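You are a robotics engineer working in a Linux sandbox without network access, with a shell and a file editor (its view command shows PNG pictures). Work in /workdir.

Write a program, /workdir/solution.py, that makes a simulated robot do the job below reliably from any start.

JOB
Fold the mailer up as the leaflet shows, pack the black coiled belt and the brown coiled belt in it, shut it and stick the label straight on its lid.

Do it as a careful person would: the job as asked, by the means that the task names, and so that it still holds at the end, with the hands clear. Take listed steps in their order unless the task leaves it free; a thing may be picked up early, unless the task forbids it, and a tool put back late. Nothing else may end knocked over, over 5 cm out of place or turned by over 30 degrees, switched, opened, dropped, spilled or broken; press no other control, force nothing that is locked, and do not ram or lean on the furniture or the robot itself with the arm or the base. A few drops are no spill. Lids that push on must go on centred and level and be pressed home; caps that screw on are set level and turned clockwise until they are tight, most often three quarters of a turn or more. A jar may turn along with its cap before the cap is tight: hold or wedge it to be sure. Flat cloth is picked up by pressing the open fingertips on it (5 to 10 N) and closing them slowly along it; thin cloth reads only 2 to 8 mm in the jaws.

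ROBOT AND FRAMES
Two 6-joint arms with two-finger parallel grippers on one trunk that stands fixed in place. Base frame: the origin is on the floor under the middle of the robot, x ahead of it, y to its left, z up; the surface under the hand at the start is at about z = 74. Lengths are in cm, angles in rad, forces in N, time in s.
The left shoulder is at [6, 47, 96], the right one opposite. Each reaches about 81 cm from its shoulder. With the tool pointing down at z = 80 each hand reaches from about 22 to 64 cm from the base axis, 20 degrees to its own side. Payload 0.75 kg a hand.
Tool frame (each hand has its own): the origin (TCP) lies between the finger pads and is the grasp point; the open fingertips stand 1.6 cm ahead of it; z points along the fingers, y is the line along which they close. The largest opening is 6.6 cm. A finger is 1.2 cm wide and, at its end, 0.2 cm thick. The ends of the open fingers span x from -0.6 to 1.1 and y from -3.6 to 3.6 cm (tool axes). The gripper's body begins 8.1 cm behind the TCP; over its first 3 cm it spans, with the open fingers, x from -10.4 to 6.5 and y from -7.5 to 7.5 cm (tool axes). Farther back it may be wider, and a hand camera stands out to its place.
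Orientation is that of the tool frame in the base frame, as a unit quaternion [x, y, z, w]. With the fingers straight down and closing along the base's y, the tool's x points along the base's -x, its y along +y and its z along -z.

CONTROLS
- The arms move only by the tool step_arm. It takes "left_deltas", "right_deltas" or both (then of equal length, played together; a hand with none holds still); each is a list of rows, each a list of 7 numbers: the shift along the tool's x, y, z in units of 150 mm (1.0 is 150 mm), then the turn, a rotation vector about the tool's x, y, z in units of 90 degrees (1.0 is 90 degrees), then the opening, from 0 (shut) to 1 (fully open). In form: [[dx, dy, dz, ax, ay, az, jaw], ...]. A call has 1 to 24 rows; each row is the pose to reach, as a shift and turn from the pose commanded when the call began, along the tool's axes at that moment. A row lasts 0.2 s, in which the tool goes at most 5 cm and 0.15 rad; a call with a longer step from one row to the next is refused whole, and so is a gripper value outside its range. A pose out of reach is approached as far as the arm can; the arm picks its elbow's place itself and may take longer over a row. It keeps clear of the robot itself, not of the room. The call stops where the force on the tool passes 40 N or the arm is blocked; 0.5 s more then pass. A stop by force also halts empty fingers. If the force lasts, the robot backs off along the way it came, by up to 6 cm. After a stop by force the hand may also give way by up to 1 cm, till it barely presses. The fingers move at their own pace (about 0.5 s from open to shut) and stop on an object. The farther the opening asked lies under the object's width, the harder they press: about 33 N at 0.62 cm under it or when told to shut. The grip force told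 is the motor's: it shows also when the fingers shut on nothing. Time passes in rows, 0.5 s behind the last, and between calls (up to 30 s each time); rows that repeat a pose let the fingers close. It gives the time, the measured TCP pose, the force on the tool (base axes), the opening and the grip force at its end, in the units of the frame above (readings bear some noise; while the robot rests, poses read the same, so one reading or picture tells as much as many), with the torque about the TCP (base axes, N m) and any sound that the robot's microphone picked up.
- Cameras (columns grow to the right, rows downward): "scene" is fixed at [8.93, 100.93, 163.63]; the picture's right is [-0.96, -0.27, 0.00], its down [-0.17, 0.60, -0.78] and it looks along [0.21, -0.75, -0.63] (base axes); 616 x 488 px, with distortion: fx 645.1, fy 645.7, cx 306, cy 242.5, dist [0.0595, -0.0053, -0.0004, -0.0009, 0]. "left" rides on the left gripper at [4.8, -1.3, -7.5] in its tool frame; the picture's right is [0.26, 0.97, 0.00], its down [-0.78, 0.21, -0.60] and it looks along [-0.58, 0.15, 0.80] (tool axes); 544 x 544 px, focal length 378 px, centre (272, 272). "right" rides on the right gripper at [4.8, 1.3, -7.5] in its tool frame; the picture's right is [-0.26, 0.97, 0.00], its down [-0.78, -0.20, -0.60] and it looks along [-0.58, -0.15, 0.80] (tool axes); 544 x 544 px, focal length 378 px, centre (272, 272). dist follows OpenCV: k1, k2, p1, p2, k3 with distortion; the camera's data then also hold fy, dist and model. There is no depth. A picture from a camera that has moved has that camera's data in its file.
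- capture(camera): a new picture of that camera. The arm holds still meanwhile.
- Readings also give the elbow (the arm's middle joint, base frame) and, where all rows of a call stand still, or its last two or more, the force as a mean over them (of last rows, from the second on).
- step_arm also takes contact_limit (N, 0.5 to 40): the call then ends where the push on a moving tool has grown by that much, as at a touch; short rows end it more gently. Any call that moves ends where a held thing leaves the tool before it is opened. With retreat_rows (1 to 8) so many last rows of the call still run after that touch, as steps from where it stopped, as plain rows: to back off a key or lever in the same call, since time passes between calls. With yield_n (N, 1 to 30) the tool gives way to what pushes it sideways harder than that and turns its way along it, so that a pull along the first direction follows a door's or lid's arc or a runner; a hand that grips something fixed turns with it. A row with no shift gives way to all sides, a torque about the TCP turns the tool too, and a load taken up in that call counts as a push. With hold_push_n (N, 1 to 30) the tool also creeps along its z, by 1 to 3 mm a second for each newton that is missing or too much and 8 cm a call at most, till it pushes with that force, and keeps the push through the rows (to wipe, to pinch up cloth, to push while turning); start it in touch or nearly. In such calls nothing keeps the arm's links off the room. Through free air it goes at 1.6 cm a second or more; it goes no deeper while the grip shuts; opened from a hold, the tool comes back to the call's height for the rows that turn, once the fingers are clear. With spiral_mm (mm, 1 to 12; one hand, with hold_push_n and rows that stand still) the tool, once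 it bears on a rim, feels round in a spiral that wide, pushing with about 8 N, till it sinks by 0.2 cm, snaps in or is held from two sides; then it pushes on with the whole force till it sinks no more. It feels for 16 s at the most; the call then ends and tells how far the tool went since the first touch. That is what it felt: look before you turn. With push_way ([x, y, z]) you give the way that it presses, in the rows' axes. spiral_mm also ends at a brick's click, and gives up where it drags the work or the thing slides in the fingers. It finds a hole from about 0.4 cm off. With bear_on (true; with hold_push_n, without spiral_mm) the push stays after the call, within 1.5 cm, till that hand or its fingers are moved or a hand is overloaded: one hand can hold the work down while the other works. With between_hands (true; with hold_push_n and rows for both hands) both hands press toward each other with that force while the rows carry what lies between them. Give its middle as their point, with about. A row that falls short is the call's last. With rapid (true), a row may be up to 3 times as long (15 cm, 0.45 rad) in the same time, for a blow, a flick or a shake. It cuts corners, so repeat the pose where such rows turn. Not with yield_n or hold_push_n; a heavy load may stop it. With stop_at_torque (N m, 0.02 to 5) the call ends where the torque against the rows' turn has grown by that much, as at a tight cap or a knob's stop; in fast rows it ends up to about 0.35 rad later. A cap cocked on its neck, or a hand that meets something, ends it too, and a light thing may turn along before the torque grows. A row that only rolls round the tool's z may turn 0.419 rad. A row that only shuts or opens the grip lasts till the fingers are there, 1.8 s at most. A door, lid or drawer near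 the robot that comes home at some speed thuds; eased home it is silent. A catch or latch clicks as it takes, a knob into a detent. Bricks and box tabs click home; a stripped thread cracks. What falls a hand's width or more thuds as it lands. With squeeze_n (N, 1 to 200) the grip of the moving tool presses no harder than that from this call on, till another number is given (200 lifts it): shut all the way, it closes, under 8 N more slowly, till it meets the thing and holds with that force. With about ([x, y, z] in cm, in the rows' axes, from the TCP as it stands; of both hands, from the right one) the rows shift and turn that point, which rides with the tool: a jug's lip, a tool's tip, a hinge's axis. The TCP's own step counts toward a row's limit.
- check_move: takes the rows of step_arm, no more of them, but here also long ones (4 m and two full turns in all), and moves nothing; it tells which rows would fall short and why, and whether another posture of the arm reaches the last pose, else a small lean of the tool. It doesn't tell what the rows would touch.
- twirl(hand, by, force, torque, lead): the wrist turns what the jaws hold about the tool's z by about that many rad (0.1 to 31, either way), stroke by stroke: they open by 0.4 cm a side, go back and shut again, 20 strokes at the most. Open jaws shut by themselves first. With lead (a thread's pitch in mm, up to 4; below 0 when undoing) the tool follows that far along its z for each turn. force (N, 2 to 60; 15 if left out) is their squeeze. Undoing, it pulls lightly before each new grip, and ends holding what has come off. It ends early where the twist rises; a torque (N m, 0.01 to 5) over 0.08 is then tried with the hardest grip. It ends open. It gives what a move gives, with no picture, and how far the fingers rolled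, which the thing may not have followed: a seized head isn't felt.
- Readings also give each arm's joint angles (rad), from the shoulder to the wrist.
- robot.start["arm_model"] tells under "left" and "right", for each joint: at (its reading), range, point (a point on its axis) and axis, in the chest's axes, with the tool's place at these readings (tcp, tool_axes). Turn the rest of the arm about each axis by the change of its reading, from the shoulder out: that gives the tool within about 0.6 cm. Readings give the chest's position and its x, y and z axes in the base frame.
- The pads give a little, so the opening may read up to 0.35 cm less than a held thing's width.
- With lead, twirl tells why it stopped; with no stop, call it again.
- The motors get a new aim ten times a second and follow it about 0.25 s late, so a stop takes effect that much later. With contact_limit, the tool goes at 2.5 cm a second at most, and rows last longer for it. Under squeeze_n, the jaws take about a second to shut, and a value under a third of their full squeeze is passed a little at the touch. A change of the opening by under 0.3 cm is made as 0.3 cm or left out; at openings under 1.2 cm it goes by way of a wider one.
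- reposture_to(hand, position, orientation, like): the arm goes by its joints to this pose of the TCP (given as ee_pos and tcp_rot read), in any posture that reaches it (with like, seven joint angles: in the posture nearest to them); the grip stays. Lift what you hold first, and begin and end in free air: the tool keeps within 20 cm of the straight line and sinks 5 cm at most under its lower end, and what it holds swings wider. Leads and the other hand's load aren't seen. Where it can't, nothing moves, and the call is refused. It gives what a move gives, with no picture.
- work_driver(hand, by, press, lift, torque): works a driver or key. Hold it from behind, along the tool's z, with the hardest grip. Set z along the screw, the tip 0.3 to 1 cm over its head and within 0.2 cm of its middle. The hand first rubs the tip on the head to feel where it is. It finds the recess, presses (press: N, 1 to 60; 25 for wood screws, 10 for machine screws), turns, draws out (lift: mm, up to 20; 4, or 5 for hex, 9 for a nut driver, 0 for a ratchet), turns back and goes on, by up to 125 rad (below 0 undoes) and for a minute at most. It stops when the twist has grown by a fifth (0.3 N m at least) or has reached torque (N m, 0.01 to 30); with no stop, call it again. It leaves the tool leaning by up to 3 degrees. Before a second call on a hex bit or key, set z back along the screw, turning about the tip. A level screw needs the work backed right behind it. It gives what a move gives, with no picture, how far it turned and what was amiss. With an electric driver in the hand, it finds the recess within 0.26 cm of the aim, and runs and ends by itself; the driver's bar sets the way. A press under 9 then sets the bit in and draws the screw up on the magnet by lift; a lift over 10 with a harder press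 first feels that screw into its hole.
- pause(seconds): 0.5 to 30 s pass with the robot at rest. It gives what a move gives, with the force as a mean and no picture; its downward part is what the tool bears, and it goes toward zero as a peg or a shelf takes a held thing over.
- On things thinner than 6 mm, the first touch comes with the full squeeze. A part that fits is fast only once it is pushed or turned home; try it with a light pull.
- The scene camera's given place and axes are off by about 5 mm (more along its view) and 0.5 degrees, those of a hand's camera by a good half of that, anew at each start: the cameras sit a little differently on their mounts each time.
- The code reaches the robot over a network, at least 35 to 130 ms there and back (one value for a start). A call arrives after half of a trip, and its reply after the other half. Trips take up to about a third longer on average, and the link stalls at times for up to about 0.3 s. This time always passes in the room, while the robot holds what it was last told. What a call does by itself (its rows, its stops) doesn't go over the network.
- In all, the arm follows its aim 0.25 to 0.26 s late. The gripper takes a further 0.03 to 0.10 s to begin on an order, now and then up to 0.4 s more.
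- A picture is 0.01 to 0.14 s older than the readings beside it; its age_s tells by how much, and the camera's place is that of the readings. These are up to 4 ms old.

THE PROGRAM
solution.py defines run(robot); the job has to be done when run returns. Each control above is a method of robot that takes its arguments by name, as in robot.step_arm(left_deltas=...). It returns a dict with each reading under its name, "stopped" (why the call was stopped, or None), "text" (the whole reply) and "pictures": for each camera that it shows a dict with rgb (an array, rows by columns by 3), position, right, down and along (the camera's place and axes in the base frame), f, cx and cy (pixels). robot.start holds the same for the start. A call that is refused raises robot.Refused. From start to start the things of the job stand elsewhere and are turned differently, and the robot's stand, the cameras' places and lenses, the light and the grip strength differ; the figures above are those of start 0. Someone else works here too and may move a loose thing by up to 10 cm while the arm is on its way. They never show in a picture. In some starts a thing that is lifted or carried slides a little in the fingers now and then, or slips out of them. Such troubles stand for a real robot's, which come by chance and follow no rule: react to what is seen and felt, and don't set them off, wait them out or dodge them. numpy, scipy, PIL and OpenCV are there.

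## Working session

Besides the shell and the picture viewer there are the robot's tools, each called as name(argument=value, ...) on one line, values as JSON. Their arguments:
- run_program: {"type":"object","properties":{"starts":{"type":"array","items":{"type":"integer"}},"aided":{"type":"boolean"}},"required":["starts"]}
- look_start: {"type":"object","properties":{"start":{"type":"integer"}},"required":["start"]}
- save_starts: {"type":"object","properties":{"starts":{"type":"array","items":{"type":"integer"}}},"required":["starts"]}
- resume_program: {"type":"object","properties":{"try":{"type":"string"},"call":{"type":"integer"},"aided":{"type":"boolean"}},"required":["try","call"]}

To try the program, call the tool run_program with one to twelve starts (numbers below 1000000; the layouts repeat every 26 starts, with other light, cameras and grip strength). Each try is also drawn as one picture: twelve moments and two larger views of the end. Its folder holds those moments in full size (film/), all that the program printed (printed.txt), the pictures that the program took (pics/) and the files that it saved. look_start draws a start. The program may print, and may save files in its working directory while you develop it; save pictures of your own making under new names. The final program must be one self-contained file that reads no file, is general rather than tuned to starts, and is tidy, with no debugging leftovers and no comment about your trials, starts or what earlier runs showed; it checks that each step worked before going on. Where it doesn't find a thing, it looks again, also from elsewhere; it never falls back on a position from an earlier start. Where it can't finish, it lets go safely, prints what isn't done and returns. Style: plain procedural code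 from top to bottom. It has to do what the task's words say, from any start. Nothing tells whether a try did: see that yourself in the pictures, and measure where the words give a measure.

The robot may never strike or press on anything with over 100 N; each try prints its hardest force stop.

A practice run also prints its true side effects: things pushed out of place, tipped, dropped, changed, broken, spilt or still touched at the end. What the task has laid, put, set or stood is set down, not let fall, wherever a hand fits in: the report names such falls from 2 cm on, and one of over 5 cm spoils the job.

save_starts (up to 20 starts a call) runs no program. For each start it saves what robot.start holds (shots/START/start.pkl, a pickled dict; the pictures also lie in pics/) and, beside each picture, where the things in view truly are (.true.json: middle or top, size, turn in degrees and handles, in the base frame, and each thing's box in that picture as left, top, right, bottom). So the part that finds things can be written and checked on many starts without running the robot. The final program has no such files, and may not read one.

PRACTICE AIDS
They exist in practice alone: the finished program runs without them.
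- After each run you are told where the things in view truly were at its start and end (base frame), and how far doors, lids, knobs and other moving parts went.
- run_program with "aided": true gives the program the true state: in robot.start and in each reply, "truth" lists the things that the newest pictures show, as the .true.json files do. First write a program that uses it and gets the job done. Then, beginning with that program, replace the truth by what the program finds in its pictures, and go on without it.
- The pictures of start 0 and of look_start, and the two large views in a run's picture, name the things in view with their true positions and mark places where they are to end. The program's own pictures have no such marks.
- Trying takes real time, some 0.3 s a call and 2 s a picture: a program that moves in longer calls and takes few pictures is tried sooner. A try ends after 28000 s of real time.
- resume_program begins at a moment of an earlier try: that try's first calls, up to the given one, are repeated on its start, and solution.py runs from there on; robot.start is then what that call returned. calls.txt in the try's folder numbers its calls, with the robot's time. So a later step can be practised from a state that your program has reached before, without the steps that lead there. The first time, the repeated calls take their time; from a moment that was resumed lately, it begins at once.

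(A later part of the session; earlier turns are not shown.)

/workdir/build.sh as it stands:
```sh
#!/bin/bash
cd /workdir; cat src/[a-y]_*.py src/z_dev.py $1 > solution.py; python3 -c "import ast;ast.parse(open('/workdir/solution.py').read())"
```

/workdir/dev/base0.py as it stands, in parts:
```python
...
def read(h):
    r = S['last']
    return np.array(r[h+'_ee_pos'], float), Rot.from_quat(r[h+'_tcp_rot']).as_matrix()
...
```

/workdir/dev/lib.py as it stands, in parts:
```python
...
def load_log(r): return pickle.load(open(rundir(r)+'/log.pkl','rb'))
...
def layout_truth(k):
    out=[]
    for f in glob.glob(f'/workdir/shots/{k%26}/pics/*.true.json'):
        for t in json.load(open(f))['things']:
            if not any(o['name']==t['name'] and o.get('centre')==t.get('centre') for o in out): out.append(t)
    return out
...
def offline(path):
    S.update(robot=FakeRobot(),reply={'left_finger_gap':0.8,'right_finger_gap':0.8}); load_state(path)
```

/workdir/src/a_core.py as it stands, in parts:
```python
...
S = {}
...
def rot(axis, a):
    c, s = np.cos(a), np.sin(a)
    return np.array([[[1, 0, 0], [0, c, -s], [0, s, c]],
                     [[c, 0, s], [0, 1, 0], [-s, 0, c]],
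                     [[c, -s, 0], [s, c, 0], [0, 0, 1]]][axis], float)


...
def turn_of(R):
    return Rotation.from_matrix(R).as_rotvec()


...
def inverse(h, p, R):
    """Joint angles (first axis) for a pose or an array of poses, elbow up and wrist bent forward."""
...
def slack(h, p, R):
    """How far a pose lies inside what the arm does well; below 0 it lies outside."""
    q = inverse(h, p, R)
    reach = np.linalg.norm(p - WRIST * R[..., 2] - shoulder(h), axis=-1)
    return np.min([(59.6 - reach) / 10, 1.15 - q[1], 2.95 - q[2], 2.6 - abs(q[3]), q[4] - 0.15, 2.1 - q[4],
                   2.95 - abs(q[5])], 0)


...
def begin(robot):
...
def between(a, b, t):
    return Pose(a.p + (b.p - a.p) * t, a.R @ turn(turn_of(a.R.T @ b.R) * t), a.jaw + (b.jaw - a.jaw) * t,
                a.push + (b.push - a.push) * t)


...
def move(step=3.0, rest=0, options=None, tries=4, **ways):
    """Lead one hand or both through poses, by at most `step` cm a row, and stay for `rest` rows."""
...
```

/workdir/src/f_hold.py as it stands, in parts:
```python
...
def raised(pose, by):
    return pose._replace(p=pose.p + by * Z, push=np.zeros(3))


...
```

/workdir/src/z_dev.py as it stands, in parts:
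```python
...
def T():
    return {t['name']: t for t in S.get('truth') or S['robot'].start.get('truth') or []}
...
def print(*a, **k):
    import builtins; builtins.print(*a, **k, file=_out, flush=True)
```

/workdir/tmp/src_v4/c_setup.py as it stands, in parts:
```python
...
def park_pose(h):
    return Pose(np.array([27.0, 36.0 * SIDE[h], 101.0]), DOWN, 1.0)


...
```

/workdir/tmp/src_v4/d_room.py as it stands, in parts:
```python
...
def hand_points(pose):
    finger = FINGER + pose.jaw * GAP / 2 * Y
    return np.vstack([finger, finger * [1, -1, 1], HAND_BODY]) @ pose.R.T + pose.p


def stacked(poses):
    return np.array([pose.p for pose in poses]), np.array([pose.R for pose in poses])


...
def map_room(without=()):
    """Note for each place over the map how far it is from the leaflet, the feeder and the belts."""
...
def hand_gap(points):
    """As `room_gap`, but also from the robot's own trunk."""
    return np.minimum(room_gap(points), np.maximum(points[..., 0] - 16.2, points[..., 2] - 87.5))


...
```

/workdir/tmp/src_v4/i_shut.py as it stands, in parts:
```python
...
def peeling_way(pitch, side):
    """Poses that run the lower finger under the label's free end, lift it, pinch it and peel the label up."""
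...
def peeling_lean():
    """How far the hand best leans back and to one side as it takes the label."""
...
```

View /workdir/tmp/s.png

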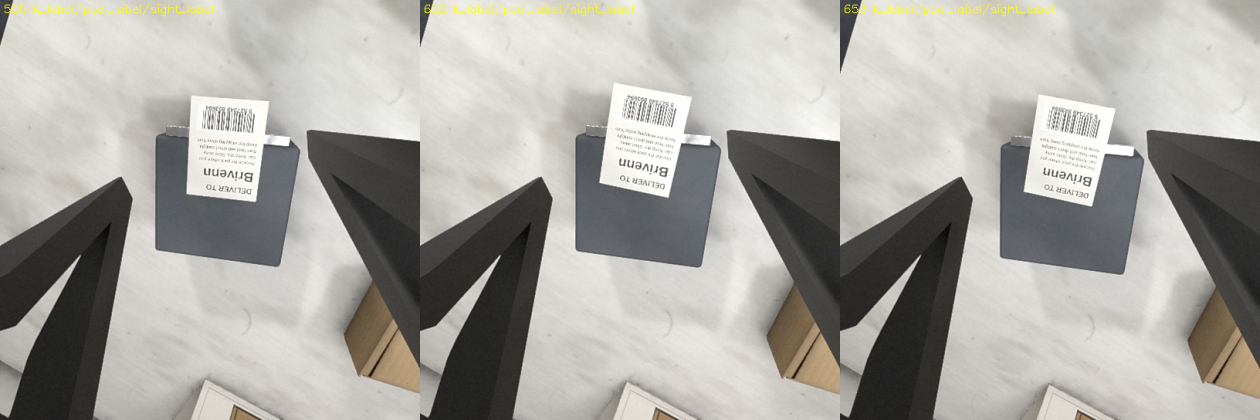

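```bash
cd /workdir; sed -n 66,74p runs/087_start210/out.txt | cut -c1-150; python3 - <<'EOF'
exec(open('/workdir/dev/lib.py').read())
M=pickle.load(open('runs/087_start210/moves.pkl','rb'))
for m in M:
    e=m['right']
    if 498<=e['call']<=512 and e['moved']:
        print(e['call'],e['tag'][-22:],e['read'][0],inverse('right',*e['read']),'goal',e['goal'][0],inverse('right',*e['goal'][:2]))
import glob
for r in sorted(glob.glob('runs/08[47]_*')):
    M=pickle.load(open(r+'/moves.pkl','rb')); L=load_log(r.split('/')[1])
    P=[m['right'] for m in M if m['right']['tag'].endswith('stick_label/peel_label')]
    if not P: continue
    e=P[0]; c=e['call']
    n=min(int(f.split('/s')[-1][:-4]) for f in glob.glob(r+'/s*.pkl') if int(f.split('/s')[-1][:-4])>c) if any(int(f.split('/s')[-1][:-4])>c for f in glob.glob(r+'/s*.pkl')) else None
    d=pickle.load(open(r+'/s%d.pkl'%n,'rb'))
    t=[t for x in L if 'sight_label' in x['tag'] for t in x['truth'] if t['name']=='label'][0]
    err=(d['label'][:2]-np.array(t['centre'][:2])-d['gauge'][:2])@rot(2,d['label'][2])[:2,:2]
    held=[l for l in open(r+'/out.txt') if 'sight_held_label/fit' in l]
    print(r[5:],d['peeled'],'q',inverse('right',*e['read']),'err',err,held[0].split('label [')[-1].strip() if held else '')
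EOF
```

```text
    sight_label/fit_label label [ 0.12  0.    0.   -0.29] 0.89
    stick_label/peel_label lean (36, 20)
  ** stick_label/peel_label t=1398 right hand out of reach, approac : row 10 (row 10: joint 6 at its end (1 is at the shoulder); short by 0.
  ** stick_label/peel_label t=1399 right hand out of reach, approac : row 2 (row 2: joint 6 at its end (1 is at the shoulder); short by 1.8 
Trying to stick the label on: row 2 (row 2: joint 6 at its end (1 is at the shoulder); short by 1.8 cm and 0.017 rad)
  ** recover/clear_hands t=1404 right hand out of reach, approac : row 1 (row 1: joint 6 at its end (1 is at the shoulder); short by 0.9 
  ** recover/clear_hands t=1405 right hand out of reach, approac : row 1 (row 1: joint 6 at its end (1 is at the shoulder); short by 0.9 
  ** recover/clear_hands t=1406 right hand out of reach, approac : row 1 (row 1: joint 6 at its end (1 is at the shoulder); short by 1.0 
  ** recover/clear_hands t=1407 right hand out of reach, approac : row 1 (row 1: joint 6 at its end (1 is at the shoulder); short by 0.9 
503 lid/stick_label/travel [34.41 -1.05 95.68] [ 1.2   0.57  1.16 -0.53  1.32 -0.94] goal [34.1  -0.55 95.59] [ 1.2   0.57  1.16 -0.5   1.3  -0.86]
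504 lid/stick_label/travel [32.86 -0.48 97.88] [ 1.31  0.56  1.23 -0.81  1.34 -0.99] goal [32.63 -0.12 97.6 ] [ 1.31  0.56  1.22 -0.78  1.33 -0.91]
506 lid/stick_label/travel [ 40.7  -11.74  93.49] [ 0.58  0.57  1.26  0.57  1.45 -0.25] goal [ 40.76 -10.83  93.86] [ 0.58  0.58  1.25  0.61  1.44 -0.17]
507 lid/stick_label/travel [ 41.85 -13.27  92.78] [ 0.46  0.55  1.43  0.83  1.36 -0.2 ] goal [ 42.17 -12.69  93.21] [ 0.46  0.55  1.42  0.86  1.34 -0.12]
509 bel/sight_label/travel [ 31.38 -27.71  96.87] [ 0.73  0.13  1.76 -0.13  1.58 -0.15] goal [ 31.24 -26.96  96.66] [ 0.74  0.13  1.76 -0.11  1.57 -0.06]
511 abel/peel_label/travel [ 29.76 -29.02  93.69] [0.2  0.02 2.17 0.73 1.31 1.03] goal [ 30.43 -28.56  93.82] [0.21 0.02 2.16 0.75 1.29 1.12]
512 abel/peel_label/travel [ 29.14 -29.72  85.72] [ 0.27 -0.09  2.73  1.7   0.55  2.5 ] goal [ 29.68 -30.03  85.7 ] [ 0.28 -0.09  2.73  1.73  0.52  2.58]
084_start130 (52, 5) q [ 0.96  0.23  2.6  -1.82  0.8   1.34] err [-0.09  0.21] -0.23  0.17  0.42 -1.07] 0.78
084_start133 (36, -5) q [ 0.85 -0.02  2.69 -1.84  0.35  0.63] err [-0.02  0.04] -0.18  0.12  0.13 -1.43] 0.74
084_start134 (52, 5) q [0.1  0.21 2.66 2.29 0.69 1.89] err [0.01 0.16] -0.05 -0.28  0.34 -1.79] 0.75
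084_start136 (52, 5) q [ 0.51  0.62  1.75 -1.43  0.67  0.52] err [-0.03  0.01] 0.1   0.28  0.26 -0.36] 0.76
084_start138 (52, 5) q [ 0.67  0.43  2.13 -1.86  0.6   0.88] err [-0.17  0.01] 0.1   0.48  0.32 -0.72] 0.8
084_start139 (36, -20) q [ 1.11  0.24  2.32 -0.86  0.96  0.4 ] err [-0.3   0.14] -0.65  0.65  0.28 -0.72] 0.73
084_start141 (52, 5) q [ 0.65  0.46  2.09 -1.61  0.71  0.85] err [0.08 0.4 ] 0.07  0.53 -0.36  0.36] 0.82
087_start210 (36, 20) q [ 0.42 -0.01  2.73  2.1   0.43  2.47] err [0.33 0.02] 
087_start215 (52, 0) q [ 0.68  0.52  1.93 -1.94  0.46  0.68] err [0.42 0.24] -0.12  0.18  0.26 -1.07] 0.75
087_start218 (56, 15) q [0.13 0.47 2.16 2.26 0.6  2.23] err [0.3  0.09] 0.07 -0.35 -0.09 -1.07] 0.77
087_start220 (48, 0) q [ 0.63  0.24  2.44 -2.32  0.46  1.17] err [-0.31  0.05] -0.18  0.12  0.2  -0.36] 0.76
087_start221 (52, 0) q [ 0.64  0.56  1.85 -1.49  0.65  0.57] err [-0.18 -0.1 ] 0.1  0.05 0.2  0.  ] 0.8
087_start222 (48, -5) q [ 0.76  0.48  1.98 -1.87  0.37  0.47] err [0.11 0.19] 0.25  0.38 -0.39  0.36] 0.84
087_start223 (52, -10) q [ 0.91  0.24  2.59 -2.33  0.71  1.15] err [0.65 0.04] 1.22   0.12   0.58 -18.62] 0.23
087_start224 (52, 5) q [ 0.84  0.44  2.13 -1.34  0.92  0.86] err [0.06 0.26] -0.07  0.35 -0.13 -0.72] 0.77
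087_start225 (36, -5) q [ 0.92  0.02  2.62 -1.55  0.48  0.52] err [ 0.57 -0.01] -1.12  0.25  0.21 -0.36] 0.7
087_start226 (52, -10) q [ 0.57  0.4   2.22 -2.29  0.52  0.95] err [-0.58  0.18] -0.22 -0.48  0.01 -1.07] 0.76
087_start227 (52, 0) q [ 0.91  0.68  1.6  -1.05  1.14  0.62] err [-0.22 -0.06] -0.25  0.6   0.51 -1.43] 0.74
```

```bash
cd /workdir; cat dev/lib.py | head -70; sed -n 1,125p src/b_vision.py
```

```text
"""shared helpers for offline work"""
import pickle,sys,glob,json,numpy as np,cv2,os,time
for _f in sorted(glob.glob('/workdir/src/[a-y]_*.py'))+['/workdir/src/z_dev.py']: exec(compile(open(_f).read(),_f,'exec'),globals())
def rundir(r):
    r=str(r); return r if os.path.isdir(r) else sorted(glob.glob('/workdir/runs/'+r+('' if '_' in r else '_*')))[0]
def load_log(r): return pickle.load(open(rundir(r)+'/log.pkl','rb'))
def raw(e): return cv2.imdecode(e['jpg'],1)
def logged_view(e):
    S.setdefault('white',{})[e['name']]=e['white']
    v=view_of(e['name'],{**e['pic'],'rgb':raw(e)}); v.update(e['view']); return v
def layout_truth(k):
    out=[]
    for f in glob.glob(f'/workdir/shots/{k%26}/pics/*.true.json'):
        for t in json.load(open(f))['things']:
            if not any(o['name']==t['name'] and o.get('centre')==t.get('centre') for o in out): out.append(t)
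    return out
def sheet(tiles,cols,path='/workdir/tmp/s.png'):
    tiles=[np.clip(t,0,255).astype(np.uint8) for t in tiles]; tiles=[np.dstack([t]*3) if t.ndim==2 else t for t in tiles]
    H=max(t.shape[0] for t in tiles); W=max(t.shape[1] for t in tiles)
    tiles=[np.pad(t,((0,H-t.shape[0]),(0,W-t.shape[1]),(0,0))) for t in tiles]
    while len(tiles)%cols: tiles.append(0*tiles[0])
    cv2.imwrite(path,np.vstack([np.hstack(tiles[i:i+cols]) for i in range(0,len(tiles),cols)])[...,::-1])

class FakeRobot:
    n=0; start={}
    class Refused(Exception): pass
def offline(path):
    S.update(robot=FakeRobot(),reply={'left_finger_gap':0.8,'right_finger_gap':0.8}); load_state(path)
# ---------------------------------------------------------------- cameras

MOUNT = np.array([4.82, -1.28, -7.48]), turn([-0.5436, -0.4184, 1.264])
FINGER_OUTLINES = (np.array([(100, 171.5), (149, 165), (154.8, 166.5), (152.5, 200), (128, 245)]),
                   np.array([(440, 254), (393.5, 225.5), (391, 225.3), (376.5, 253), (385, 303)]))
FINGER_SHADES = [np.int32([(0, 150), (178, 138), (178, 215), (70, 420), (90, 544), (0, 544)]),
                 np.int32([(544, 290), (395, 195), (352, 245), (372, 400), (430, 544), (544, 544)])]
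HALF_OUTLINE = np.array([
    (-9.97, 0), (-10.1, 0.52), (-10.5, 0.92), (-11.0, 1.05), (-11.0, 8.48), (-10.78, 8.5), (-10.63, 10.7),
    (-9.25, 13.05), (-5.9, 13.05), (-5.5, 12.7), (-5.25, 12.7), (-5.25, 14.6), (-4.85, 14.6), (-4.55, 20.8),
    (-0.9, 20.8), (-0.75, 21.15), (0.75, 21.15), (0.9, 20.8), (4.55, 20.8), (4.85, 14.6), (5.25, 14.6),
    (5.25, 12.7), (5.5, 12.7), (5.9, 13.05), (9.25, 13.05), (10.63, 10.7), (10.78, 8.5), (11.25, 7.75),
    (11.65, 9.2), (12.25, 10.1), (13.0, 10.9), (14.1, 11.75), (15.4, 12.55), (18.4, 12.55), (20.05, 7.75),
    (20.85, 7.75), (20.85, 7.2), (24.2, 7.2), (25.0, 7.0), (25.6, 6.55), (26.0, 5.9), (26.1, 5.3), (26.1, 0)])
OUTLINE = np.vstack([HALF_OUTLINE, (HALF_OUTLINE * [1, -1])[-2:0:-1]])


def mount(h, cal):
    """Place and axes of a hand's camera in its tool frame."""
    c, R = MOUNT
    if h == 'right':
        c, R = c * [1, -1, 1], np.diag([1, -1, 1]) @ R @ np.diag([-1, 1, 1])
    return c + cal[6:9], turn(cal[9:12]) @ R


def place_camera(view, cal):
    """Set a hand picture's camera from its joint readings and a calibration."""
    p, R = forward(view['name'], view['q'] + joint_error(cal, view['q']))
    c, axes = mount(view['name'], cal)
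    view['place'], view['axes'] = p + R @ c, R @ axes


def white_of(rgb):
    """A camera's colour cast, from the bright and nearly grey parts of a picture."""
    pixels = rgb.reshape(-1, 3)[::7]
    grey = pixels.mean(1)
    tint = pixels[(grey > np.percentile(grey, 55)) & (pixels.max(1) < 250)]
    tint = tint / tint.mean(1, keepdims=True)
    warmth = tint[:, 0] - tint[:, 2]
    return np.median(tint[warmth < np.percentile(warmth, 10) + 0.1], 0)


def colours(rgb):
    """A picture with its grey image and a measure of how card-coloured it is."""
    return dict(rgb=rgb, grey=rgb.mean(2), warm=rgb[..., 0] - rgb[..., 2])


def view_of(name, pic):
    """A picture, freed of its colour cast, with its camera."""
    rgb = cv2.GaussianBlur(pic['rgb'].astype(np.float32), (0, 0), 0.8)
    if name not in S['white']:
        S['white'][name] = white_of(rgb)
    return dict(colours(rgb / S['white'][name]), name=name, f=np.array([pic['f'], pic.get('fy', pic['f'])]),
                centre=np.array([pic['cx'], pic['cy']]) - 0.5, dist=pic.get('dist'), place=np.array(pic['position']),
                axes=np.column_stack([pic['right'], pic['down'], pic['along']]))


def look(name):
    view = view_of(name, S['robot'].capture(camera=name)['pictures'][name])
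    view['q'], view['other hand'] = read_joints(name), Pose(*true_pose(OTHER[name]), gap(OTHER[name]) / GAP)
    place_camera(view, S[name]['cal'])
    return view


def project(view, points):
    Q = (points - view['place']) @ view['axes']
    xy = Q[..., :2] / np.maximum(Q[..., 2:], 1e-3)
    if view['dist'] is not None:
        k1, k2, p1, p2, k3 = view['dist']
        xy = np.clip(xy, -1.5, 1.5)
        x, y = xy[..., 0], xy[..., 1]
        r2 = x * x + y * y
        g = 1 + r2 * (k1 + r2 * (k2 + r2 * k3))
        xy = np.stack([x * g + 2 * p1 * x * y + p2 * (r2 + 2 * x * x),
                       y * g + p1 * (r2 + 2 * y * y) + 2 * p2 * x * y], -1)
    return view['centre'] + view['f'] * xy


def sample(image, uv, order=1):
    return map_coordinates(image, [uv[..., 1], uv[..., 0]], order=order, mode='constant')


def sample_rgb(view, uv):
    return np.stack([sample(view['rgb'][..., c], uv) for c in range(3)], -1)


def placed(points, box):
    return np.asarray(points, float) @ rot(2, box[2]).T + [box[0], box[1], TABLE]


def along_outline(polygon, step, shortest):
    """Points along a clockwise polygon with their outward normals."""
    points, normals = [], []
    for a, b in zip(polygon, np.roll(polygon, -1, 0)):
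        length = np.linalg.norm(b - a)
        if length >= shortest:
            d = (b - a) / length
            n = max(1, int((length - 0.3) / step))
            for t in (np.arange(n) + 0.5) / n:
                points.append([*(a + d * (0.15 + t * (length - 0.3))), CARD])
                normals.append([-d[1], d[0], 0])
    return np.array(points), np.array(normals)


RIM, RIM_OUT = along_outline(OUTLINE, 0.35, 0.9)


def find_edges(view, points, outward, reach):
    """Near each model point, where the card's colour ends: usable ones, pixels, pixel normals."""
    u = project(view, points)
    t = project(view, points + 0.05 * np.cross([0, 0, 1], outward)) - u
    n = np.column_stack([t[:, 1], -t[:, 0]]) / (np.linalg.norm(t, axis=1, keepdims=True) + 1e-9)
    n *= np.sign(((project(view, points + 0.05 * outward) - u) * n).sum(1))[:, None]
    s = np.arange(-reach - 1.5, reach + 1.6, 0.5)
    profile = sample(view['warm'], u[:, None] + s[None, :, None] * n[:, None])
    drop, s = profile[:, :-6] - profile[:, 6:], s[3:-3]
    k = np.clip((drop * (1 - 0.3 * (s / reach) ** 2)).argmax(1), 1, len(s) - 2)
    a, b, c = (drop[np.arange(len(k)), k + d] for d in (-1, 0, 1))
    edge = u + (s[k] + 0.25 * np.clip((a - c) / np.minimum(a - 2 * b + c, -1e-6), -1, 1))[:, None] * n
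    inside = sample(view['grey'], edge - 4 * n)
    good = ((b > 0.09 * inside) & (inside > 25) & (sample(view['grey'], edge + 9 * n) > 0.5 * inside)
            & ((points - view['place']) @ view['axes'][:, 2] > 3))
    return good, edge, n
```

```bash
cd /workdir; sed -n 150,246p src/e_track.py; sed -n 30,98p src/c_setup.py
```

```text
    return (weights * (np.tanh(across) - BASE * found[..., 3])).sum((1, 2))


def fit_mailer(views, expected):
    """The state that best explains some pictures and is not needlessly far from the expected one."""
    scale = np.r_[0.3, 0.3, 0.02, [4] * len(CREASES), [3] * 2 * len(views)]
    low, high = (np.r_[[-np.inf * s] * 3, [limits(name)[k] for name in CREASES], [-12 * s] * 2 * len(views)]
                 for k, s in enumerate((1, -1)))

    def shifts(states):
        return states[:, ANGLES.stop:].reshape(len(states), -1, 2).transpose(1, 0, 2)

    def surprise(states):
        off = ((states - expected) / scale) ** 2
        return 0.1 * np.log1p(off[:, :3].sum(1)) + 0.8 * np.log1p(off[:, ANGLES] / 2).sum(1) + off[:, ANGLES.stop:].sum(1)

    def score(states, blur=None):
        frames = panel_frames(states)
        heights = np.einsum('kpj,pj->kp', frames[0][:, :, 2], MIDDLES) + frames[1][..., 2]
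        total = -surprise(states) - 100 * lack(heights, TABLE).sum(1)
        for view, shift in zip(views, shifts(states)):
            total += AREA * outline_score(view, frames, shift)
            if blur:
                total += edge_score(view, frames, shift, edge_weights(view, frames), blur)
        return total

    def scan(state, columns, values, blur=None):
        states = np.tile(state, (len(values) + 1, 1))
        states[1:, columns] = values
        states = np.unique(np.clip(states, low, high), axis=0)
        return states[score(states, blur).argmax()]

    def polish(state, blur):
        weights = [edge_weights(view, panel_frames(state[None])) for view in views]
        nudges = 0.06 * blur * np.vstack([np.zeros(len(state)), np.eye(len(state)), -np.eye(len(state))])

        def loss(x):
            states = (x + nudges) * scale
            frames = panel_frames(states)
            losses = surprise(states) - sum(edge_score(view, frames, shift, weight, blur)
                                            for view, shift, weight in zip(views, shifts(states), weights))
            return losses[0], (losses[1:len(x) + 1] - losses[len(x) + 1:]) / (0.12 * blur)
        bounds = np.clip(state / scale + np.array([[-blur], [blur]]), low / scale, high / scale).T
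        return scale * minimize(loss, state / scale, jac=True, bounds=bounds, options=dict(maxfun=14)).x

    state = np.clip(expected, low, high)
    for n, size in ((6, 2.0), (3, 0.7), (2, 0.25)):
        grid = np.mgrid[-n:n + 1, -n:n + 1, -3:4].reshape(3, -1).T * [1, 1, 0.06] * size
        state = scan(state, [0, 1, 2], state[:3] + grid)
    state = polish(polish(state, 5), 2.5)
    for _ in range(3):
        before = state
        for name, shapes in (('lid', LID_SHAPES), ('left outer', SIDE_SHAPES), ('right outer', SIDE_SHAPES)):
            state = scan(state, 3 + CREASES.index(name) + np.arange(shapes.shape[1]), shapes, 5)
        for k in range(ANGLES.start, ANGLES.stop):
            state = scan(state, [k], np.arange(low[k], high[k], 4)[:, None], 2.5)
        state = polish(state, 2.5)
        if abs(state - before)[ANGLES].max() < 5:
            break
    return polish(state, 1)


def agreement(views, state):
    """How well the edges that should show in some pictures do so: 0 is no better than chance."""
    frames, found, wanted = panel_frames(state[None]), 0, 20
    for view, shift in zip(views, state[ANGLES.stop:].reshape(-1, 1, 2)):
        weights = edge_weights(view, frames)
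        found += edge_score(view, frames, shift, weights, 1)[0]
        wanted += (weights * sample(view['edges'][1][..., 3], edge_pixels(view, frames, shift)[0])).sum()
    return found / wanted


def track(views):
    """Bring the mailer's place and its creases' angles up to date, if some pictures show it well."""
    for view in views:
        read_card(view)
    state = fit_mailer(views, np.r_[S['box'], [S['fold'][name] for name in CREASES], np.zeros(2 * len(views))])
    S['agreement'] = agreement(views, state)
    if S['agreement'] > 0.1:
        S['box'], S['fold'] = state[:3], {**S['fold'], **dict(zip(CREASES, state[ANGLES]))}
        return True


def observe(h):
    """Look at the mailer with a free hand, and again if it is not where it was.  Returns the pictures."""
    seen = True
    for _ in range(0 if 'rehearsal' in S else 4):
        was, middle, distance = S['box'], to_base([1, 3 * SIDE[h], 4]), 31 if seen else 44
        views = [watch(h, middle, box_axes() @ mirror(h) @ way, distance)
                 for way in ([-0.42, 0.2, 0.88], [-0.12, 0.74, 0.66])]
        seen = track(views)
        if seen and np.linalg.norm((S['box'] - was) * [1, 1, 12]) < 5:
            return views
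    if 'rehearsal' not in S:
        raise Trouble('the mailer is not seen clearly')




def card_and_table(rgb):
    """Masks of what is card-coloured and of what is as pale as the table, which counts as 1."""
    grey = rgb.mean(-1)
    share = (rgb[..., 0] - rgb[..., 2]) / (grey + 0.1)
    return (share > 0.2) & (share < 0.8) & (grey > 0.16), (abs(share) < 0.1) & (grey > 0.45)


def painted(polygon, pose):
    """The cells of the map that a polygon covers."""
    cells = (polygon @ rot(2, pose[2])[:2, :2].T + pose[:2] - MAP[0, 0, :2]) / MAP_STEP
    return cv2.fillPoly(np.zeros(MAP.shape[:2], np.uint8), [np.int32(cells[:, ::-1] + 0.5)], 1)


def widened(mask, by):
    return distance_transform_edt(mask == 0) * MAP_STEP <= by


def drawn(polygon):
    return painted(polygon, np.r_[MAP[60, 60, :2], 0]) > 0


def locate(parts):
    """How well and where some `drawn` shapes together best cover the evidence (0 to 1) that goes with each."""
    best = (-1, None)
    for yaw in range(-180, 180, 3):
        score = 1
        for shape, evidence in parts:
            turned = cv2.warpAffine(np.float32(shape[:121, :121] / shape.sum()),
                                    cv2.getRotationMatrix2D((60, 60), yaw, 1), (121, 121))
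            score = score * cv2.matchTemplate(np.pad(np.float32(evidence), 60), turned, cv2.TM_CCORR)
        i, j = np.unravel_index(score.argmax(), score.shape)
        best = max(best, (score[i, j], np.r_[MAP[i, j, :2], np.radians(yaw)]), key=lambda x: x[0])
    return best


def find_blank(views):
    """The rough place of the flat blank, or None."""
    card, table = np.sum([card_and_table(top_view([view], 0)) for view in views], 0)
    share, blank = (card + 0.15) / (card + table + 0.3), drawn(OUTLINE)
    score, box = locate([(blank, share), (widened(blank, 3) & ~blank, 1 - share)])
    return box if score > 0.42 else None


def find_label(views):
    """The rough place of the printed label on its dark feeder, X pointing into the feeder, or None."""
    grey = top_view(views, FEEDER_HEIGHT).mean(2)
    pale, label, feeder = np.clip(grey * 4 - 1.7, 0, 1), drawn(LABEL), drawn(FEEDER)
    ink = cv2.dilate(np.uint8(cv2.morphologyEx(grey, cv2.MORPH_BLACKHAT, np.ones((4, 4))) > 0.12), np.ones((3, 3)))
    score, label = locate([(label, pale), (drawn(0.7 * LABEL), ink), (feeder & ~label, (1 - pale) * (grey > 0)),
                           (widened(feeder, 9) & ~widened(feeder, 5), grey > 0.4)])
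    return label if score > 0.25 else None


def colour_of(place, views):
    """The colour of a belt that lies at a place, or None if it is no belt's."""
    ring = np.array([[place[0] + 1.8 * cos(a), place[1] + 1.8 * sin(a), TABLE + BELT_HEIGHT] for a in range(0, 360, 15)])
    arcs = [sample_rgb(view, project(view, ring[steepness(view, ring) > 0.6])) for view in views]
    seen = [np.median(arc, 0) for arc in arcs if len(arc) > 11]
    if not seen:
        return None
    red, green, blue = np.exp(np.mean(np.log(np.array(seen) + 1), 0))
    if red < 1.12 * green:
        return 'black'
    if red > 1.45 * green + 2 * (green - blue):
        return 'red'
    return 'brown' if red - green > 1.4 * (green - blue) else None
```

```bash
cd /workdir; sed -n 185,226p src/b_vision.py; sed -n 1,30p src/c_setup.py; cat > tmp/pl.py <<'EOF'
exec(open('/workdir/dev/lib.py').read())
import builtins
offline('runs/087_start210/s534.pkl')
def path(way):
    way=list(way)+[raised(way[-1],4)]
    return [between(a,b,t) for a,b in zip(way,way[1:]) for t in np.linspace(0,1,5)]
for k in range(26):
    t=[t for t in layout_truth(k) if t['name']=='label'][0]
    S['label']=np.array([*t['centre'][:2],np.radians(t['yaw']+90)])
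    S['belts']={}; S['leaflet']=0*S['leaflet']; map_room()
    lean=peeling_lean(); P=path(peeling_way(*lean)); q=inverse('right',*stacked(P))
    builtins.print(k,S['label']*[1,1,57.3],lean,'slack %.2f'%slack('right',*stacked(P)).min(),'gap %.1f'%hand_gap(hand_points(P[0])).min(),'q3',q[3].min().round(1),q[3].max().round(1),'q4',q[4].min().round(2),'q5',q[5].min().round(1),q[5].max().round(1))
    if k==2:
        for pitch in range(20,61,4):
            builtins.print(pitch,' '.join('%5.2f/%3.1f'%(slack('right',*stacked(path(peeling_way(pitch,s)))).min(),hand_gap(hand_points(peeling_way(pitch,s)[0])).min()) for s in range(-50,51,10)))
EOF
python3 tmp/pl.py
```

```text
            if length > 10:
                d = (b - a) / length
                points += [a + d * t for t in np.linspace(3, length - 3, 12)]
                normals += [sign * np.array([d[1], -d[0]])] * 12
        shift = np.zeros(2)
        for span in (np.arange(-40, 41.0), np.arange(-1, 1.01, 0.1)):
            shifts = shift + np.stack(np.meshgrid(span, span), -1).reshape(-1, 2)
            uv, n = shifts[:, None] + np.array(points), 1.2 * np.array(normals)
            contrast = (sample(grey, uv + n) - sample(grey, uv - n)).reshape(len(shifts), 3, -1).mean(2)
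            shift = shifts[np.sqrt(np.maximum(contrast, 0)).sum(1).argmax()]
        found.append(outline[2:4].mean(0) + shift)
    if h == 'right':
        found = [[grey.shape[1] - 1 - u, v] for u, v in found[::-1]]
    return np.array(found)


def fit_arms(views):
    """Joint offsets and camera mounts of both arms, and the blank's place, from its outline."""
    tips = {h: find_fingertips(h, [v for v in views if v['name'] == h]) for h in HANDS}
    views = [v for v in views if v['match'] is not None]
    spread = np.r_[[0.03] * 6, [0.3] * 3, [0.006] * 3, [0.008] * 2]
    scale = np.r_[spread, spread, 2, 2, 0.1]
    start = np.r_[np.zeros(28), S['box']]
    start[[13, 27]] = 0.01

    def misfit(v):
        cal = {'left': v[:14], 'right': v[14:28]}
        parts = [(v - start) / scale]
        for view in views:
            place_camera(view, cal[view['name']])
            points, edge, n = view['match']
            parts.append(((project(view, placed(points, v[28:])) - edge) * n).sum(1) / 3)
        for h in HANDS:
            place, axes = mount(h, cal[h])
            ends = np.array([[TIP_X, -3.28, TIP_Z], [TIP_X, 3.28, TIP_Z]])
            parts.append((project({**views[0], 'place': place, 'axes': axes}, ends) - tips[h]).ravel() / 0.7)
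        return np.concatenate(parts)
    fit = least_squares(misfit, start, x_scale=scale, loss='soft_l1')
    S['left']['cal'], S['right']['cal'], S['box'] = fit.x[:14], fit.x[14:28], fit.x[28:]
    return 3 * np.median(abs(misfit(fit.x)[31:]))


# ---------------------------------------------------------------- what stands on the table

MAP_STEP = 0.5
MAP = np.stack([*np.meshgrid(np.arange(5, 90, MAP_STEP), np.arange(-60, 75, MAP_STEP), indexing='ij'),
                np.full((170, 270), TABLE)], -1)
BELT_RADIUS, BELT_HEIGHT, FEEDER_HEIGHT = 2.6, 1.8, 7.5
LABEL = np.array(both_sides([(-4, 3), (4, 3)]))
FEEDER = np.array(both_sides([(-1.65, 6), (10.15, 6)]))


def steepness(view, points):
    """How steeply a camera looks down on points: 1 is straight down, 0 is out of the picture or behind a finger."""
    free, rays = np.ones(view['grey'].shape, np.uint8), points - view['place']
    if view['name'] in HANDS:
        free = cv2.fillPoly(free, FINGER_SHADES, 0)[:, ::SIDE[view['name']]]
    seen = sample(free, project(view, points), 0) * (rays @ view['axes'][:, 2] > 1)
    return -rays[..., 2] / np.linalg.norm(rays, axis=-1) * seen


def top_view(views, height):
    """The table from above, pieced together from the steepest views; true for things of this height."""
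    points = MAP + height * Z
    steepest, rgb = np.zeros(MAP.shape[:2]), np.zeros(MAP.shape, np.float32)
    for view in views:
        steep = steepness(view, points)
        take = steep > steepest
        rgb[take] = sample_rgb(view, project(view, points[take])) / np.percentile(view['grey'], 90)
        steepest = np.maximum(steepest, steep)
    return rgb

0 [ 38.  -30.9 -11. ] (52, 5) slack 0.33 gap 1.2 q3 -1.9 -1.5 q4 0.72 q5 0.7 1.3
1 [ 43.9 -31.5 -38. ] (52, 10) slack 0.71 gap 1.2 q3 -1.4 -1.2 q4 0.88 q5 0.7 1.1
2 [ 32.5 -27.9  23. ] (36, 20) slack -0.09 gap 1.2 q3 0.9 2.2 q4 0.35 q5 -3.0 3.0
20  0.63/-0.2  0.74/0.2  0.65/0.5  0.54/0.9  0.34/0.9  0.17/1.3  0.13/1.0  0.27/0.9  0.13/0.6 -0.03/0.5 -0.14/-0.2
24  0.64/-0.2  0.70/0.2  0.61/0.5  0.51/0.9  0.29/0.9  0.08/1.3  0.02/1.0  0.15/0.9 -0.07/0.6 -0.19/0.5 -0.19/-0.2
28  0.64/-0.2  0.67/0.2  0.57/0.5  0.48/1.0  0.27/0.9  0.03/1.0 -0.06/1.0 -0.19/0.9 -0.19/0.6 -0.17/0.5 -0.18/-0.2
32  0.64/-0.2  0.64/0.1  0.54/-0.0  0.44/0.6  0.28/1.0  0.04/1.2 -0.18/1.0 -0.18/0.9 -0.16/0.6 -0.17/0.5 -0.18/-0.2
36  0.64/-0.5  0.62/-0.5  0.50/-0.6  0.40/-0.2  0.31/0.3  0.08/0.8 -0.32/1.0 -0.09/1.2 -0.14/0.6 -0.18/0.5 -0.18/0.2
40  0.63/-1.0  0.59/-1.1  0.47/-1.1  0.36/-1.2  0.26/-0.3  0.11/0.2 -0.47/0.5 -0.11/0.9 -0.17/0.6 -0.17/0.5 -0.11/0.2
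44  0.62/-1.4  0.57/-1.6  0.45/-1.5  0.33/-1.6  0.22/-1.3  0.13/-0.8 -0.54/-0.1 -0.19/0.9 -0.16/0.6 -0.05/0.5  0.02/0.2
48  0.60/-1.7  0.56/-1.9  0.43/-1.8  0.30/-2.0  0.18/-1.9  0.07/-1.4 -0.52/-0.5 -0.04/0.6  0.07/0.6  0.12/0.5  0.17/0.2
52  0.59/-2.1  0.54/-2.2  0.41/-2.1  0.28/-2.3  0.15/-2.2  0.04/-1.7 -0.48/-0.9 -0.11/0.3  0.08/0.6  0.19/0.5  0.31/0.2
56  0.56/-2.5  0.53/-2.4  0.40/-2.4  0.26/-2.5  0.12/-2.4  0.01/-2.0 -0.45/-1.2 -0.15/-0.0  0.05/0.6  0.17/0.2  0.31/0.2
60  0.54/-3.2  0.52/-2.6  0.39/-2.5  0.25/-2.6  0.11/-2.6 -0.01/-2.2 -0.43/-1.4 -0.18/-0.2  0.03/0.2  0.16/0.6  0.29/0.2
3 [ 34.4 -30.5  19. ] (40, -5) slack 0.21 gap 1.0 q3 -2.1 -0.9 q4 0.36 q5 -0.4 0.9
4 [ 41.1 -31.9  37. ] (48, 5) slack 0.08 gap 1.2 q3 1.5 2.3 q4 0.43 q5 2.0 2.9
5 [ 54.5 -35.3  -5. ] (52, 0) slack 0.24 gap 1.2 q3 -2.2 -1.6 q4 0.39 q5 0.4 1.1
6 [ 61.4 -34.3 -31. ] (52, 0) slack 0.46 gap 1.2 q3 -1.3 -1.1 q4 0.79 q5 0.2 0.5
7 [ 55.5 -19.9   8. ] (52, 0) slack 0.26 gap 1.2 q3 -1.9 -1.4 q4 0.41 q5 0.1 0.8
8 [ 52.1 -27.5 -10. ] (52, 10) slack 0.28 gap 1.2 q3 -2.1 -1.6 q4 0.43 q5 0.6 1.2
9 [ 32.1 -29.2  -7. ] (36, -20) slack 0.65 gap 0.8 q3 -0.9 -0.8 q4 0.96 q5 0.1 0.4
10 [ 56.8 -32.9  17. ] (52, 10) slack 0.10 gap 1.2 q3 1.8 2.4 q4 0.29 q5 2.1 2.9
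11 [ 52.3 -30.6 -22. ] (52, 0) slack 0.62 gap 1.2 q3 -1.5 -1.3 q4 0.77 q5 0.4 0.7
12 [ 45.4 -28.1  10. ] (48, 0) slack 0.18 gap 1.2 q3 -2.3 -1.5 q4 0.33 q5 0.2 1.2
13 [ 57.7 -28.1 -16. ] (48, 5) slack 0.38 gap 1.2 q3 -1.5 -1.1 q4 0.53 q5 0.1 0.6
14 [ 51.5 -16.2  22. ] (56, -5) slack 0.26 gap 1.2 q3 -2.3 -1.8 q4 0.41 q5 0.5 1.0
15 [ 37.6 -23.8  29. ] (52, -10) slack 0.27 gap 1.0 q3 -2.3 -1.8 q4 0.5 q5 0.5 1.2
16 [ 45.4 -30.7 -33. ] (52, 0) slack 0.66 gap 1.2 q3 -1.3 -1.1 q4 0.95 q5 0.5 0.8
17 [ 32.7 -28.8  14. ] (36, 0) slack 0.19 gap 0.7 q3 -1.8 -0.7 q4 0.34 q5 -0.5 0.8
18 [ 54.1 -31.8  10. ] (52, -10) slack 0.27 gap 1.2 q3 -2.2 -1.6 q4 0.42 q5 0.3 0.9
19 [ 49.4 -21.5 -36. ] (52, 5) slack 0.48 gap 1.2 q3 -1.1 -1.0 q4 1.04 q5 0.5 0.7
20 [ 37.5 -29.2 -11. ] (52, 5) slack 0.37 gap 1.2 q3 -1.8 -1.4 q4 0.76 q5 0.7 1.2
21 [ 40.9 -19.2 -23. ] (52, 5) slack 0.63 gap 1.2 q3 -1.3 -1.1 q4 0.95 q5 0.6 0.9
22 [ 29.9 -32.8   0. ] (36, 0) slack 0.19 gap -0.8 q3 -1.5 -0.8 q4 0.51 q5 -0.2 0.8
23 [ 49.8 -27.4  17. ] (52, -10) slack 0.28 gap 1.0 q3 -2.2 -1.7 q4 0.43 q5 0.4 1.0
24 [ 37.1 -29.    1. ] (52, 0) slack 0.30 gap 1.2 q3 -2.0 -1.5 q4 0.68 q5 0.6 1.2
25 [ 34.5 -32.3 -44. ] (56, 5) slack 0.66 gap 1.2 q3 -1.1 -1.0 q4 1.12 q5 0.9 1.2
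```

```bash
cd /workdir; grep -n "def fit_outline" -A28 src/*.py | cut -d- -f3- | head -40; cat > tmp/pl2.py <<'EOF'
exec(open('/workdir/dev/lib.py').read())
import builtins
offline('runs/087_start210/s534.pkl')
def path(way):
    way=list(way)+[raised(way[-1],4)]
    return [between(a,b,t) for a,b in zip(way,way[1:]) for t in np.linspace(0,1,5)]
for k in (22,17,9):
    t=[t for t in layout_truth(k) if t['name']=='label'][0]
    S['label']=np.array([*t['centre'][:2],np.radians(t['yaw']+90)])
    S['belts']={}; S['leaflet']=0*S['leaflet']; map_room()
    builtins.print(k,S['label'])
    for pitch in range(16,57,4):
        def tg(p):
            P=np.vstack([hand_points(x) for x in p]); return np.maximum(P[:,0]-16.2,P[:,2]-87.5).min()
        builtins.print(pitch,' '.join('%5.2f/%4.1f'%(slack('right',*stacked(path(peeling_way(pitch,s)))).min(),tg(peeling_way(pitch,s))) for s in range(-40,41,10)))
EOF
python3 tmp/pl2.py; grep -rn "robot's body" runs/*/out.txt runs/*/printed.txt 2>/dev/null | cut -c1-160 | head; ls dev | tr '\n' ' '
```

```text
src/b_vision.py:157:def fit_outline(views, rim, outward, origin, axes, ranges):
    """Move an outline within ranges (x, y, z and twist in its own axes) to where pictures are paler inside than outside.

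    Returns the move, and how well the outline shows there, up to 1.
    """
    grid = np.stack(np.meshgrid(*[np.linspace(-r, r, 9) if r else [0] for r in ranges]), -1).reshape(-1, 4)
    best = np.zeros(4)
    for size in (1, 0.4, 0.15, 0.05):
        moves, margin = best + size * grid, max(0.13, size * ranges[0] / 5)
        turns = Rotation.from_rotvec(moves[:, 3:] * Z).as_matrix().transpose(0, 2, 1)
        sides = [((rim + side * margin * outward) @ turns + moves[:, None, :3]) @ axes.T + origin for side in (-1, 1)]
        contrasts = [np.subtract(*[np.log(sample(view['rgb'][..., 2], project(view, side)) + 15) for side in sides])
                     for view in views]
        shows = np.tanh(3 * np.array(contrasts)).mean((0, 2))
        best = moves[shows.argmax()]
    return best, shows.max()


def find_fingertips(h, views):
    """The pixels of the two open fingertips, from pictures with different backgrounds."""
    grey = np.minimum(np.mean([v['grey'] for v in views], 0), 110)
    if h == 'right':
        grey = grey[:, ::-1]
    found = []
    for sign, outline in zip((1, -1), FINGER_OUTLINES):
        points, normals = [], []
        for a, b in zip(outline[:-1], outline[1:]):
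            length = np.linalg.norm(b - a)
            if length > 10:
22 [ 29.9 -32.8   0. ]
16  0.60/ 1.8  0.67/ 1.9  0.57/ 1.9  0.47/ 1.8  0.29/ 1.9  0.14/ 1.8  0.15/ 1.8  0.20/ 1.9 -0.03/ 1.8
20  0.63/ 1.3  0.64/ 1.3  0.54/ 1.2  0.43/ 1.2  0.25/ 1.4  0.04/ 1.2  0.06/ 1.3 -0.01/ 1.2 -0.19/ 1.3
24  0.65/ 0.7  0.62/ 0.7  0.50/ 0.7  0.40/ 0.7  0.23/ 0.8 -0.02/ 0.7 -0.06/ 0.7 -0.18/ 0.7 -0.17/ 0.7
28  0.66/ 0.1  0.59/ 0.1  0.48/ 0.1  0.36/ 0.1  0.25/ 0.1  0.01/ 0.1 -0.10/ 0.1 -0.18/ 0.1 -0.19/ 0.2
32  0.67/-0.3  0.57/-0.4  0.45/-0.4  0.33/-0.5  0.22/-0.3  0.08/-0.5 -0.48/-0.5 -0.16/-0.4 -0.16/-0.5
36  0.67/-1.0  0.55/-1.0  0.43/-1.1  0.31/-1.1  0.19/-0.9  0.08/-1.0 -0.49/-1.1 -0.08/-1.0 -0.17/-0.9
40  0.66/-1.5  0.54/-1.6  0.41/-1.6  0.28/-1.7  0.16/-1.5  0.04/-1.7 -0.36/-1.6 -0.15/-1.6 -0.16/-1.6
44  0.65/-2.2  0.52/-2.3  0.39/-2.3  0.27/-2.3  0.13/-2.2  0.01/-2.3 -0.27/-2.3 -0.25/-2.2 -0.13/-2.3
48  0.65/-2.8  0.51/-3.0  0.38/-2.9  0.25/-3.0  0.11/-2.8 -0.02/-3.0 -0.20/-3.0 -0.35/-2.9 -0.11/-3.0
52  0.64/-3.1  0.51/-3.6  0.38/-3.6  0.24/-3.7  0.10/-3.6 -0.04/-3.7 -0.15/-3.6 -0.43/-3.6 -0.13/-3.4
56  0.63/-3.3  0.50/-4.2  0.37/-4.4  0.24/-4.4  0.10/-4.1 -0.04/-4.4 -0.16/-4.4 -0.51/-4.4 -0.14/-3.6
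17 [ 32.7  -28.8    0.24]
16  0.67/ 3.2  0.74/ 3.1  0.64/ 3.1  0.46/ 3.5  0.29/ 3.9  0.21/ 4.3  0.26/ 4.6  0.34/ 5.2  0.10/ 5.9
20  0.71/ 2.6  0.70/ 2.6  0.61/ 2.6  0.40/ 2.7  0.21/ 3.3  0.09/ 3.6  0.18/ 3.9  0.13/ 4.5 -0.06/ 5.3
24  0.73/ 2.1  0.67/ 2.2  0.57/ 2.0  0.37/ 2.1  0.14/ 2.6 -0.03/ 2.9  0.12/ 3.2 -0.10/ 3.9 -0.19/ 4.7
28  0.73/ 1.6  0.63/ 1.7  0.53/ 1.6  0.36/ 1.6  0.12/ 1.7 -0.14/ 2.1 -0.18/ 2.6 -0.19/ 3.3 -0.14/ 4.2
32  0.72/ 0.8  0.60/ 0.8  0.49/ 0.7  0.37/ 1.1  0.14/ 1.2 -0.14/ 1.6 -0.13/ 2.1 -0.17/ 2.8 -0.18/ 3.7
36  0.70/ 0.1  0.58/ 0.1  0.46/-0.0  0.35/ 0.5  0.19/ 0.7 -0.17/ 1.1 -0.09/ 1.4 -0.12/ 2.3 -0.18/ 3.3
40  0.68/-0.5  0.55/-0.6  0.43/-0.6  0.32/-0.3  0.21/ 0.0 -0.18/ 0.4 -0.15/ 0.6 -0.15/ 1.7 -0.17/ 2.9
44  0.66/-1.0  0.53/-1.2  0.40/-1.1  0.28/-1.3  0.17/-0.8 -0.17/-0.6 -0.28/ 0.1 -0.18/ 1.1 -0.05/ 2.4
48  0.64/-1.4  0.51/-1.6  0.38/-1.6  0.25/-1.7  0.13/-1.6 -0.16/-1.2 -0.38/-0.4  0.03/ 0.7  0.12/ 2.0
52  0.63/-1.7  0.50/-2.0  0.37/-1.9  0.23/-2.1  0.10/-2.0 -0.15/-1.6 -0.44/-0.8 -0.00/ 0.3  0.09/ 1.5
56  0.63/-1.9  0.49/-2.2  0.35/-2.2  0.21/-2.3  0.08/-2.3 -0.13/-1.9 -0.49/-1.1 -0.03/ 0.0  0.07/ 0.9
9 [ 32.1  -29.2   -0.12]
16  0.49/ 4.5  0.65/ 4.1  0.77/ 3.9  0.59/ 3.6  0.38/ 3.4  0.18/ 3.4  0.06/ 3.1  0.15/ 3.1 -0.01/ 3.1
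20  0.52/ 3.9  0.68/ 3.4  0.75/ 3.2  0.57/ 3.0  0.35/ 2.8  0.12/ 2.8 -0.06/ 2.5 -0.01/ 2.5 -0.19/ 2.5
24  0.54/ 3.4  0.70/ 2.8  0.72/ 2.5  0.57/ 2.4  0.34/ 2.2  0.10/ 2.0 -0.53/ 1.9 -0.19/ 1.9 -0.17/ 1.8
28  0.55/ 2.9  0.72/ 2.2  0.69/ 1.7  0.57/ 1.7  0.36/ 1.7  0.13/ 1.3 -0.07/ 1.3 -0.08/ 1.3 -0.13/ 1.3
32  0.56/ 2.4  0.73/ 1.7  0.67/ 1.2  0.54/ 1.0  0.39/ 0.8  0.20/ 0.8 -0.01/ 0.8 -0.36/ 0.7 -0.13/ 0.8
36  0.57/ 2.0  0.74/ 1.0  0.65/ 0.7  0.52/ 0.4  0.40/ 0.3  0.26/ 0.2  0.04/-0.0 -0.54/ 0.1 -0.16/-0.0
40  0.57/ 1.4  0.73/ 0.4  0.64/-0.0  0.50/-0.3  0.37/-0.5  0.23/-0.4  0.11/-0.8 -0.50/-0.7 -0.20/-0.7
44  0.57/ 0.9  0.71/-0.2  0.63/-0.9  0.49/-0.9  0.35/-1.1  0.21/-1.2  0.08/-1.4 -0.37/-1.5 -0.30/-1.2
48  0.57/ 0.5  0.69/-0.6  0.62/-1.5  0.48/-1.8  0.34/-1.9  0.19/-2.1  0.06/-2.1 -0.28/-2.1 -0.39/-1.6
52  0.56/ 0.2  0.66/-1.0  0.61/-1.9  0.47/-2.4  0.33/-2.6  0.18/-2.5  0.05/-2.7 -0.21/-2.5 -0.46/-1.9
56  0.54/ 0.0  0.63/-1.2  0.61/-2.1  0.47/-2.7  0.33/-2.9  0.18/-2.8  0.05/-3.0 -0.14/-2.8 -0.53/-2.2
runs/074_start0/out.txt:4:  ** drag/hold t=140 left hand out of reach, approach : row 1 (row 1: the arm would meet the robot's body; short by 0.5 cm and
runs/074_start0/out.txt:5:  ** drag/hold t=141 left hand out of reach, approach : row 1 (row 1: the arm would meet the robot's body; short by 1.1 cm and
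runs/074_start0/out.txt:6:  ** drag/hold t=142 left hand out of reach, approach : row 1 (row 1: the arm would meet the robot's body; short by 1.1 cm and
runs/074_start0/out.txt:7:  ** drag/hold t=142 left hand out of reach, approach : row 1 (row 1: the arm would meet the robot's body; short by 1.1 cm and
runs/074_start0/out.txt:8:  ** drag/hold t=143 left hand out of reach, approach : row 1 (row 1: the arm would meet the robot's body; short by 1.1 cm and
runs/074_start0/out.txt:9:  ** drag/hold t=144 left hand out of reach, approach : row 1 (row 1: the arm would meet the robot's body; short by 1.1 cm and
runs/074_start0/out.txt:10:  ** drag/hold t=145 left hand out of reach, approach : row 1 (row 1: the arm would meet the robot's body; short by 1.1 cm and
runs/074_start0/out.txt:11:  ** drag/hold t=146 left hand out of reach, approach : row 1 (row 1: the arm would meet the robot's body; short by 1.1 cm and
runs/074_start0/out.txt:12:  ** drag/hold t=146 left hand out of reach, approach : row 1 (row 1: the arm would meet the robot's body; short by 1.1 cm and
runs/074_start0/out.txt:13:  ** drag/hold t=147 left hand out of reach, approach : row 1 (row 1: the arm would meet the robot's body; short by 1.1 cm and
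aid.py alldry.sh base0.py crop.py dry.py drysum.py e1.py e10.py e11.py e12.py e13.py e14.py e15.py e16.py e17.py e18.py e19.py e2.py e3.py e4.py e5.py e6.py e7.py e8.py e9.py ed.py f1.py fing.py fing2.py fit0.py fit1.py fit2.py fit3.py foot.py full.py g1.py g2.py geo.py kfit.py kfit2.py kfit3.py kfit4.py kin.py lib.py maps.py mkdata.py mkdry.py mv.py over.py pics.py rect.py s1.py s2.py search.py sheet.py tips.py top.py tr.py trall.py trstat.py x1.py x2.py x3.py x4.py 
```

```bash
cd /workdir; cat > dev/x5.py <<'EOF'
def run(robot):
    import builtins
    begin(robot); h='right'
    move(step=4, left=park_pose('left'), right=park_pose('right'))
    for label in ([29.9,-32.8,0.0],[32.5,-27.9,0.4]):
        S['label']=np.array(label)
        for pitch in (24,28,32,36,40,44,52):
            line=[]
            for side in (-30,-20,-10):
                way=peeling_way(pitch,side); p0,R0=S[h]['sent']
                poses=[between(S[h]['goal'],raised(way[0],8),t) for t in (0.25,0.5,0.75,1)]+way[:2]+way[3:4]
                rows=[[*(R0.T@(q.p-p0)/15),*(turn_of(R0.T@q.R)/(np.pi/2)),float(min(1,q.jaw))] for q in poses]
                r=robot.check_move(right_deltas=rows)
                P=np.vstack([hand_points(x) for x in way]); g=np.maximum(P[:,0]-16.2,P[:,2]-87.5).min()
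                t=r['text'] if isinstance(r,dict) else str(r)
                line.append('%.1f %s'%(g,re.findall(r'row (\d+)[^;]*?(body|joint \d)[^;]*; short by ([\d.]+)',t) or t[:30]))
            builtins.print(label[0],pitch,' | '.join(line))
    builtins.print(t)
EOF
./build.sh dev/x5.py
```

```text
(no output)
```

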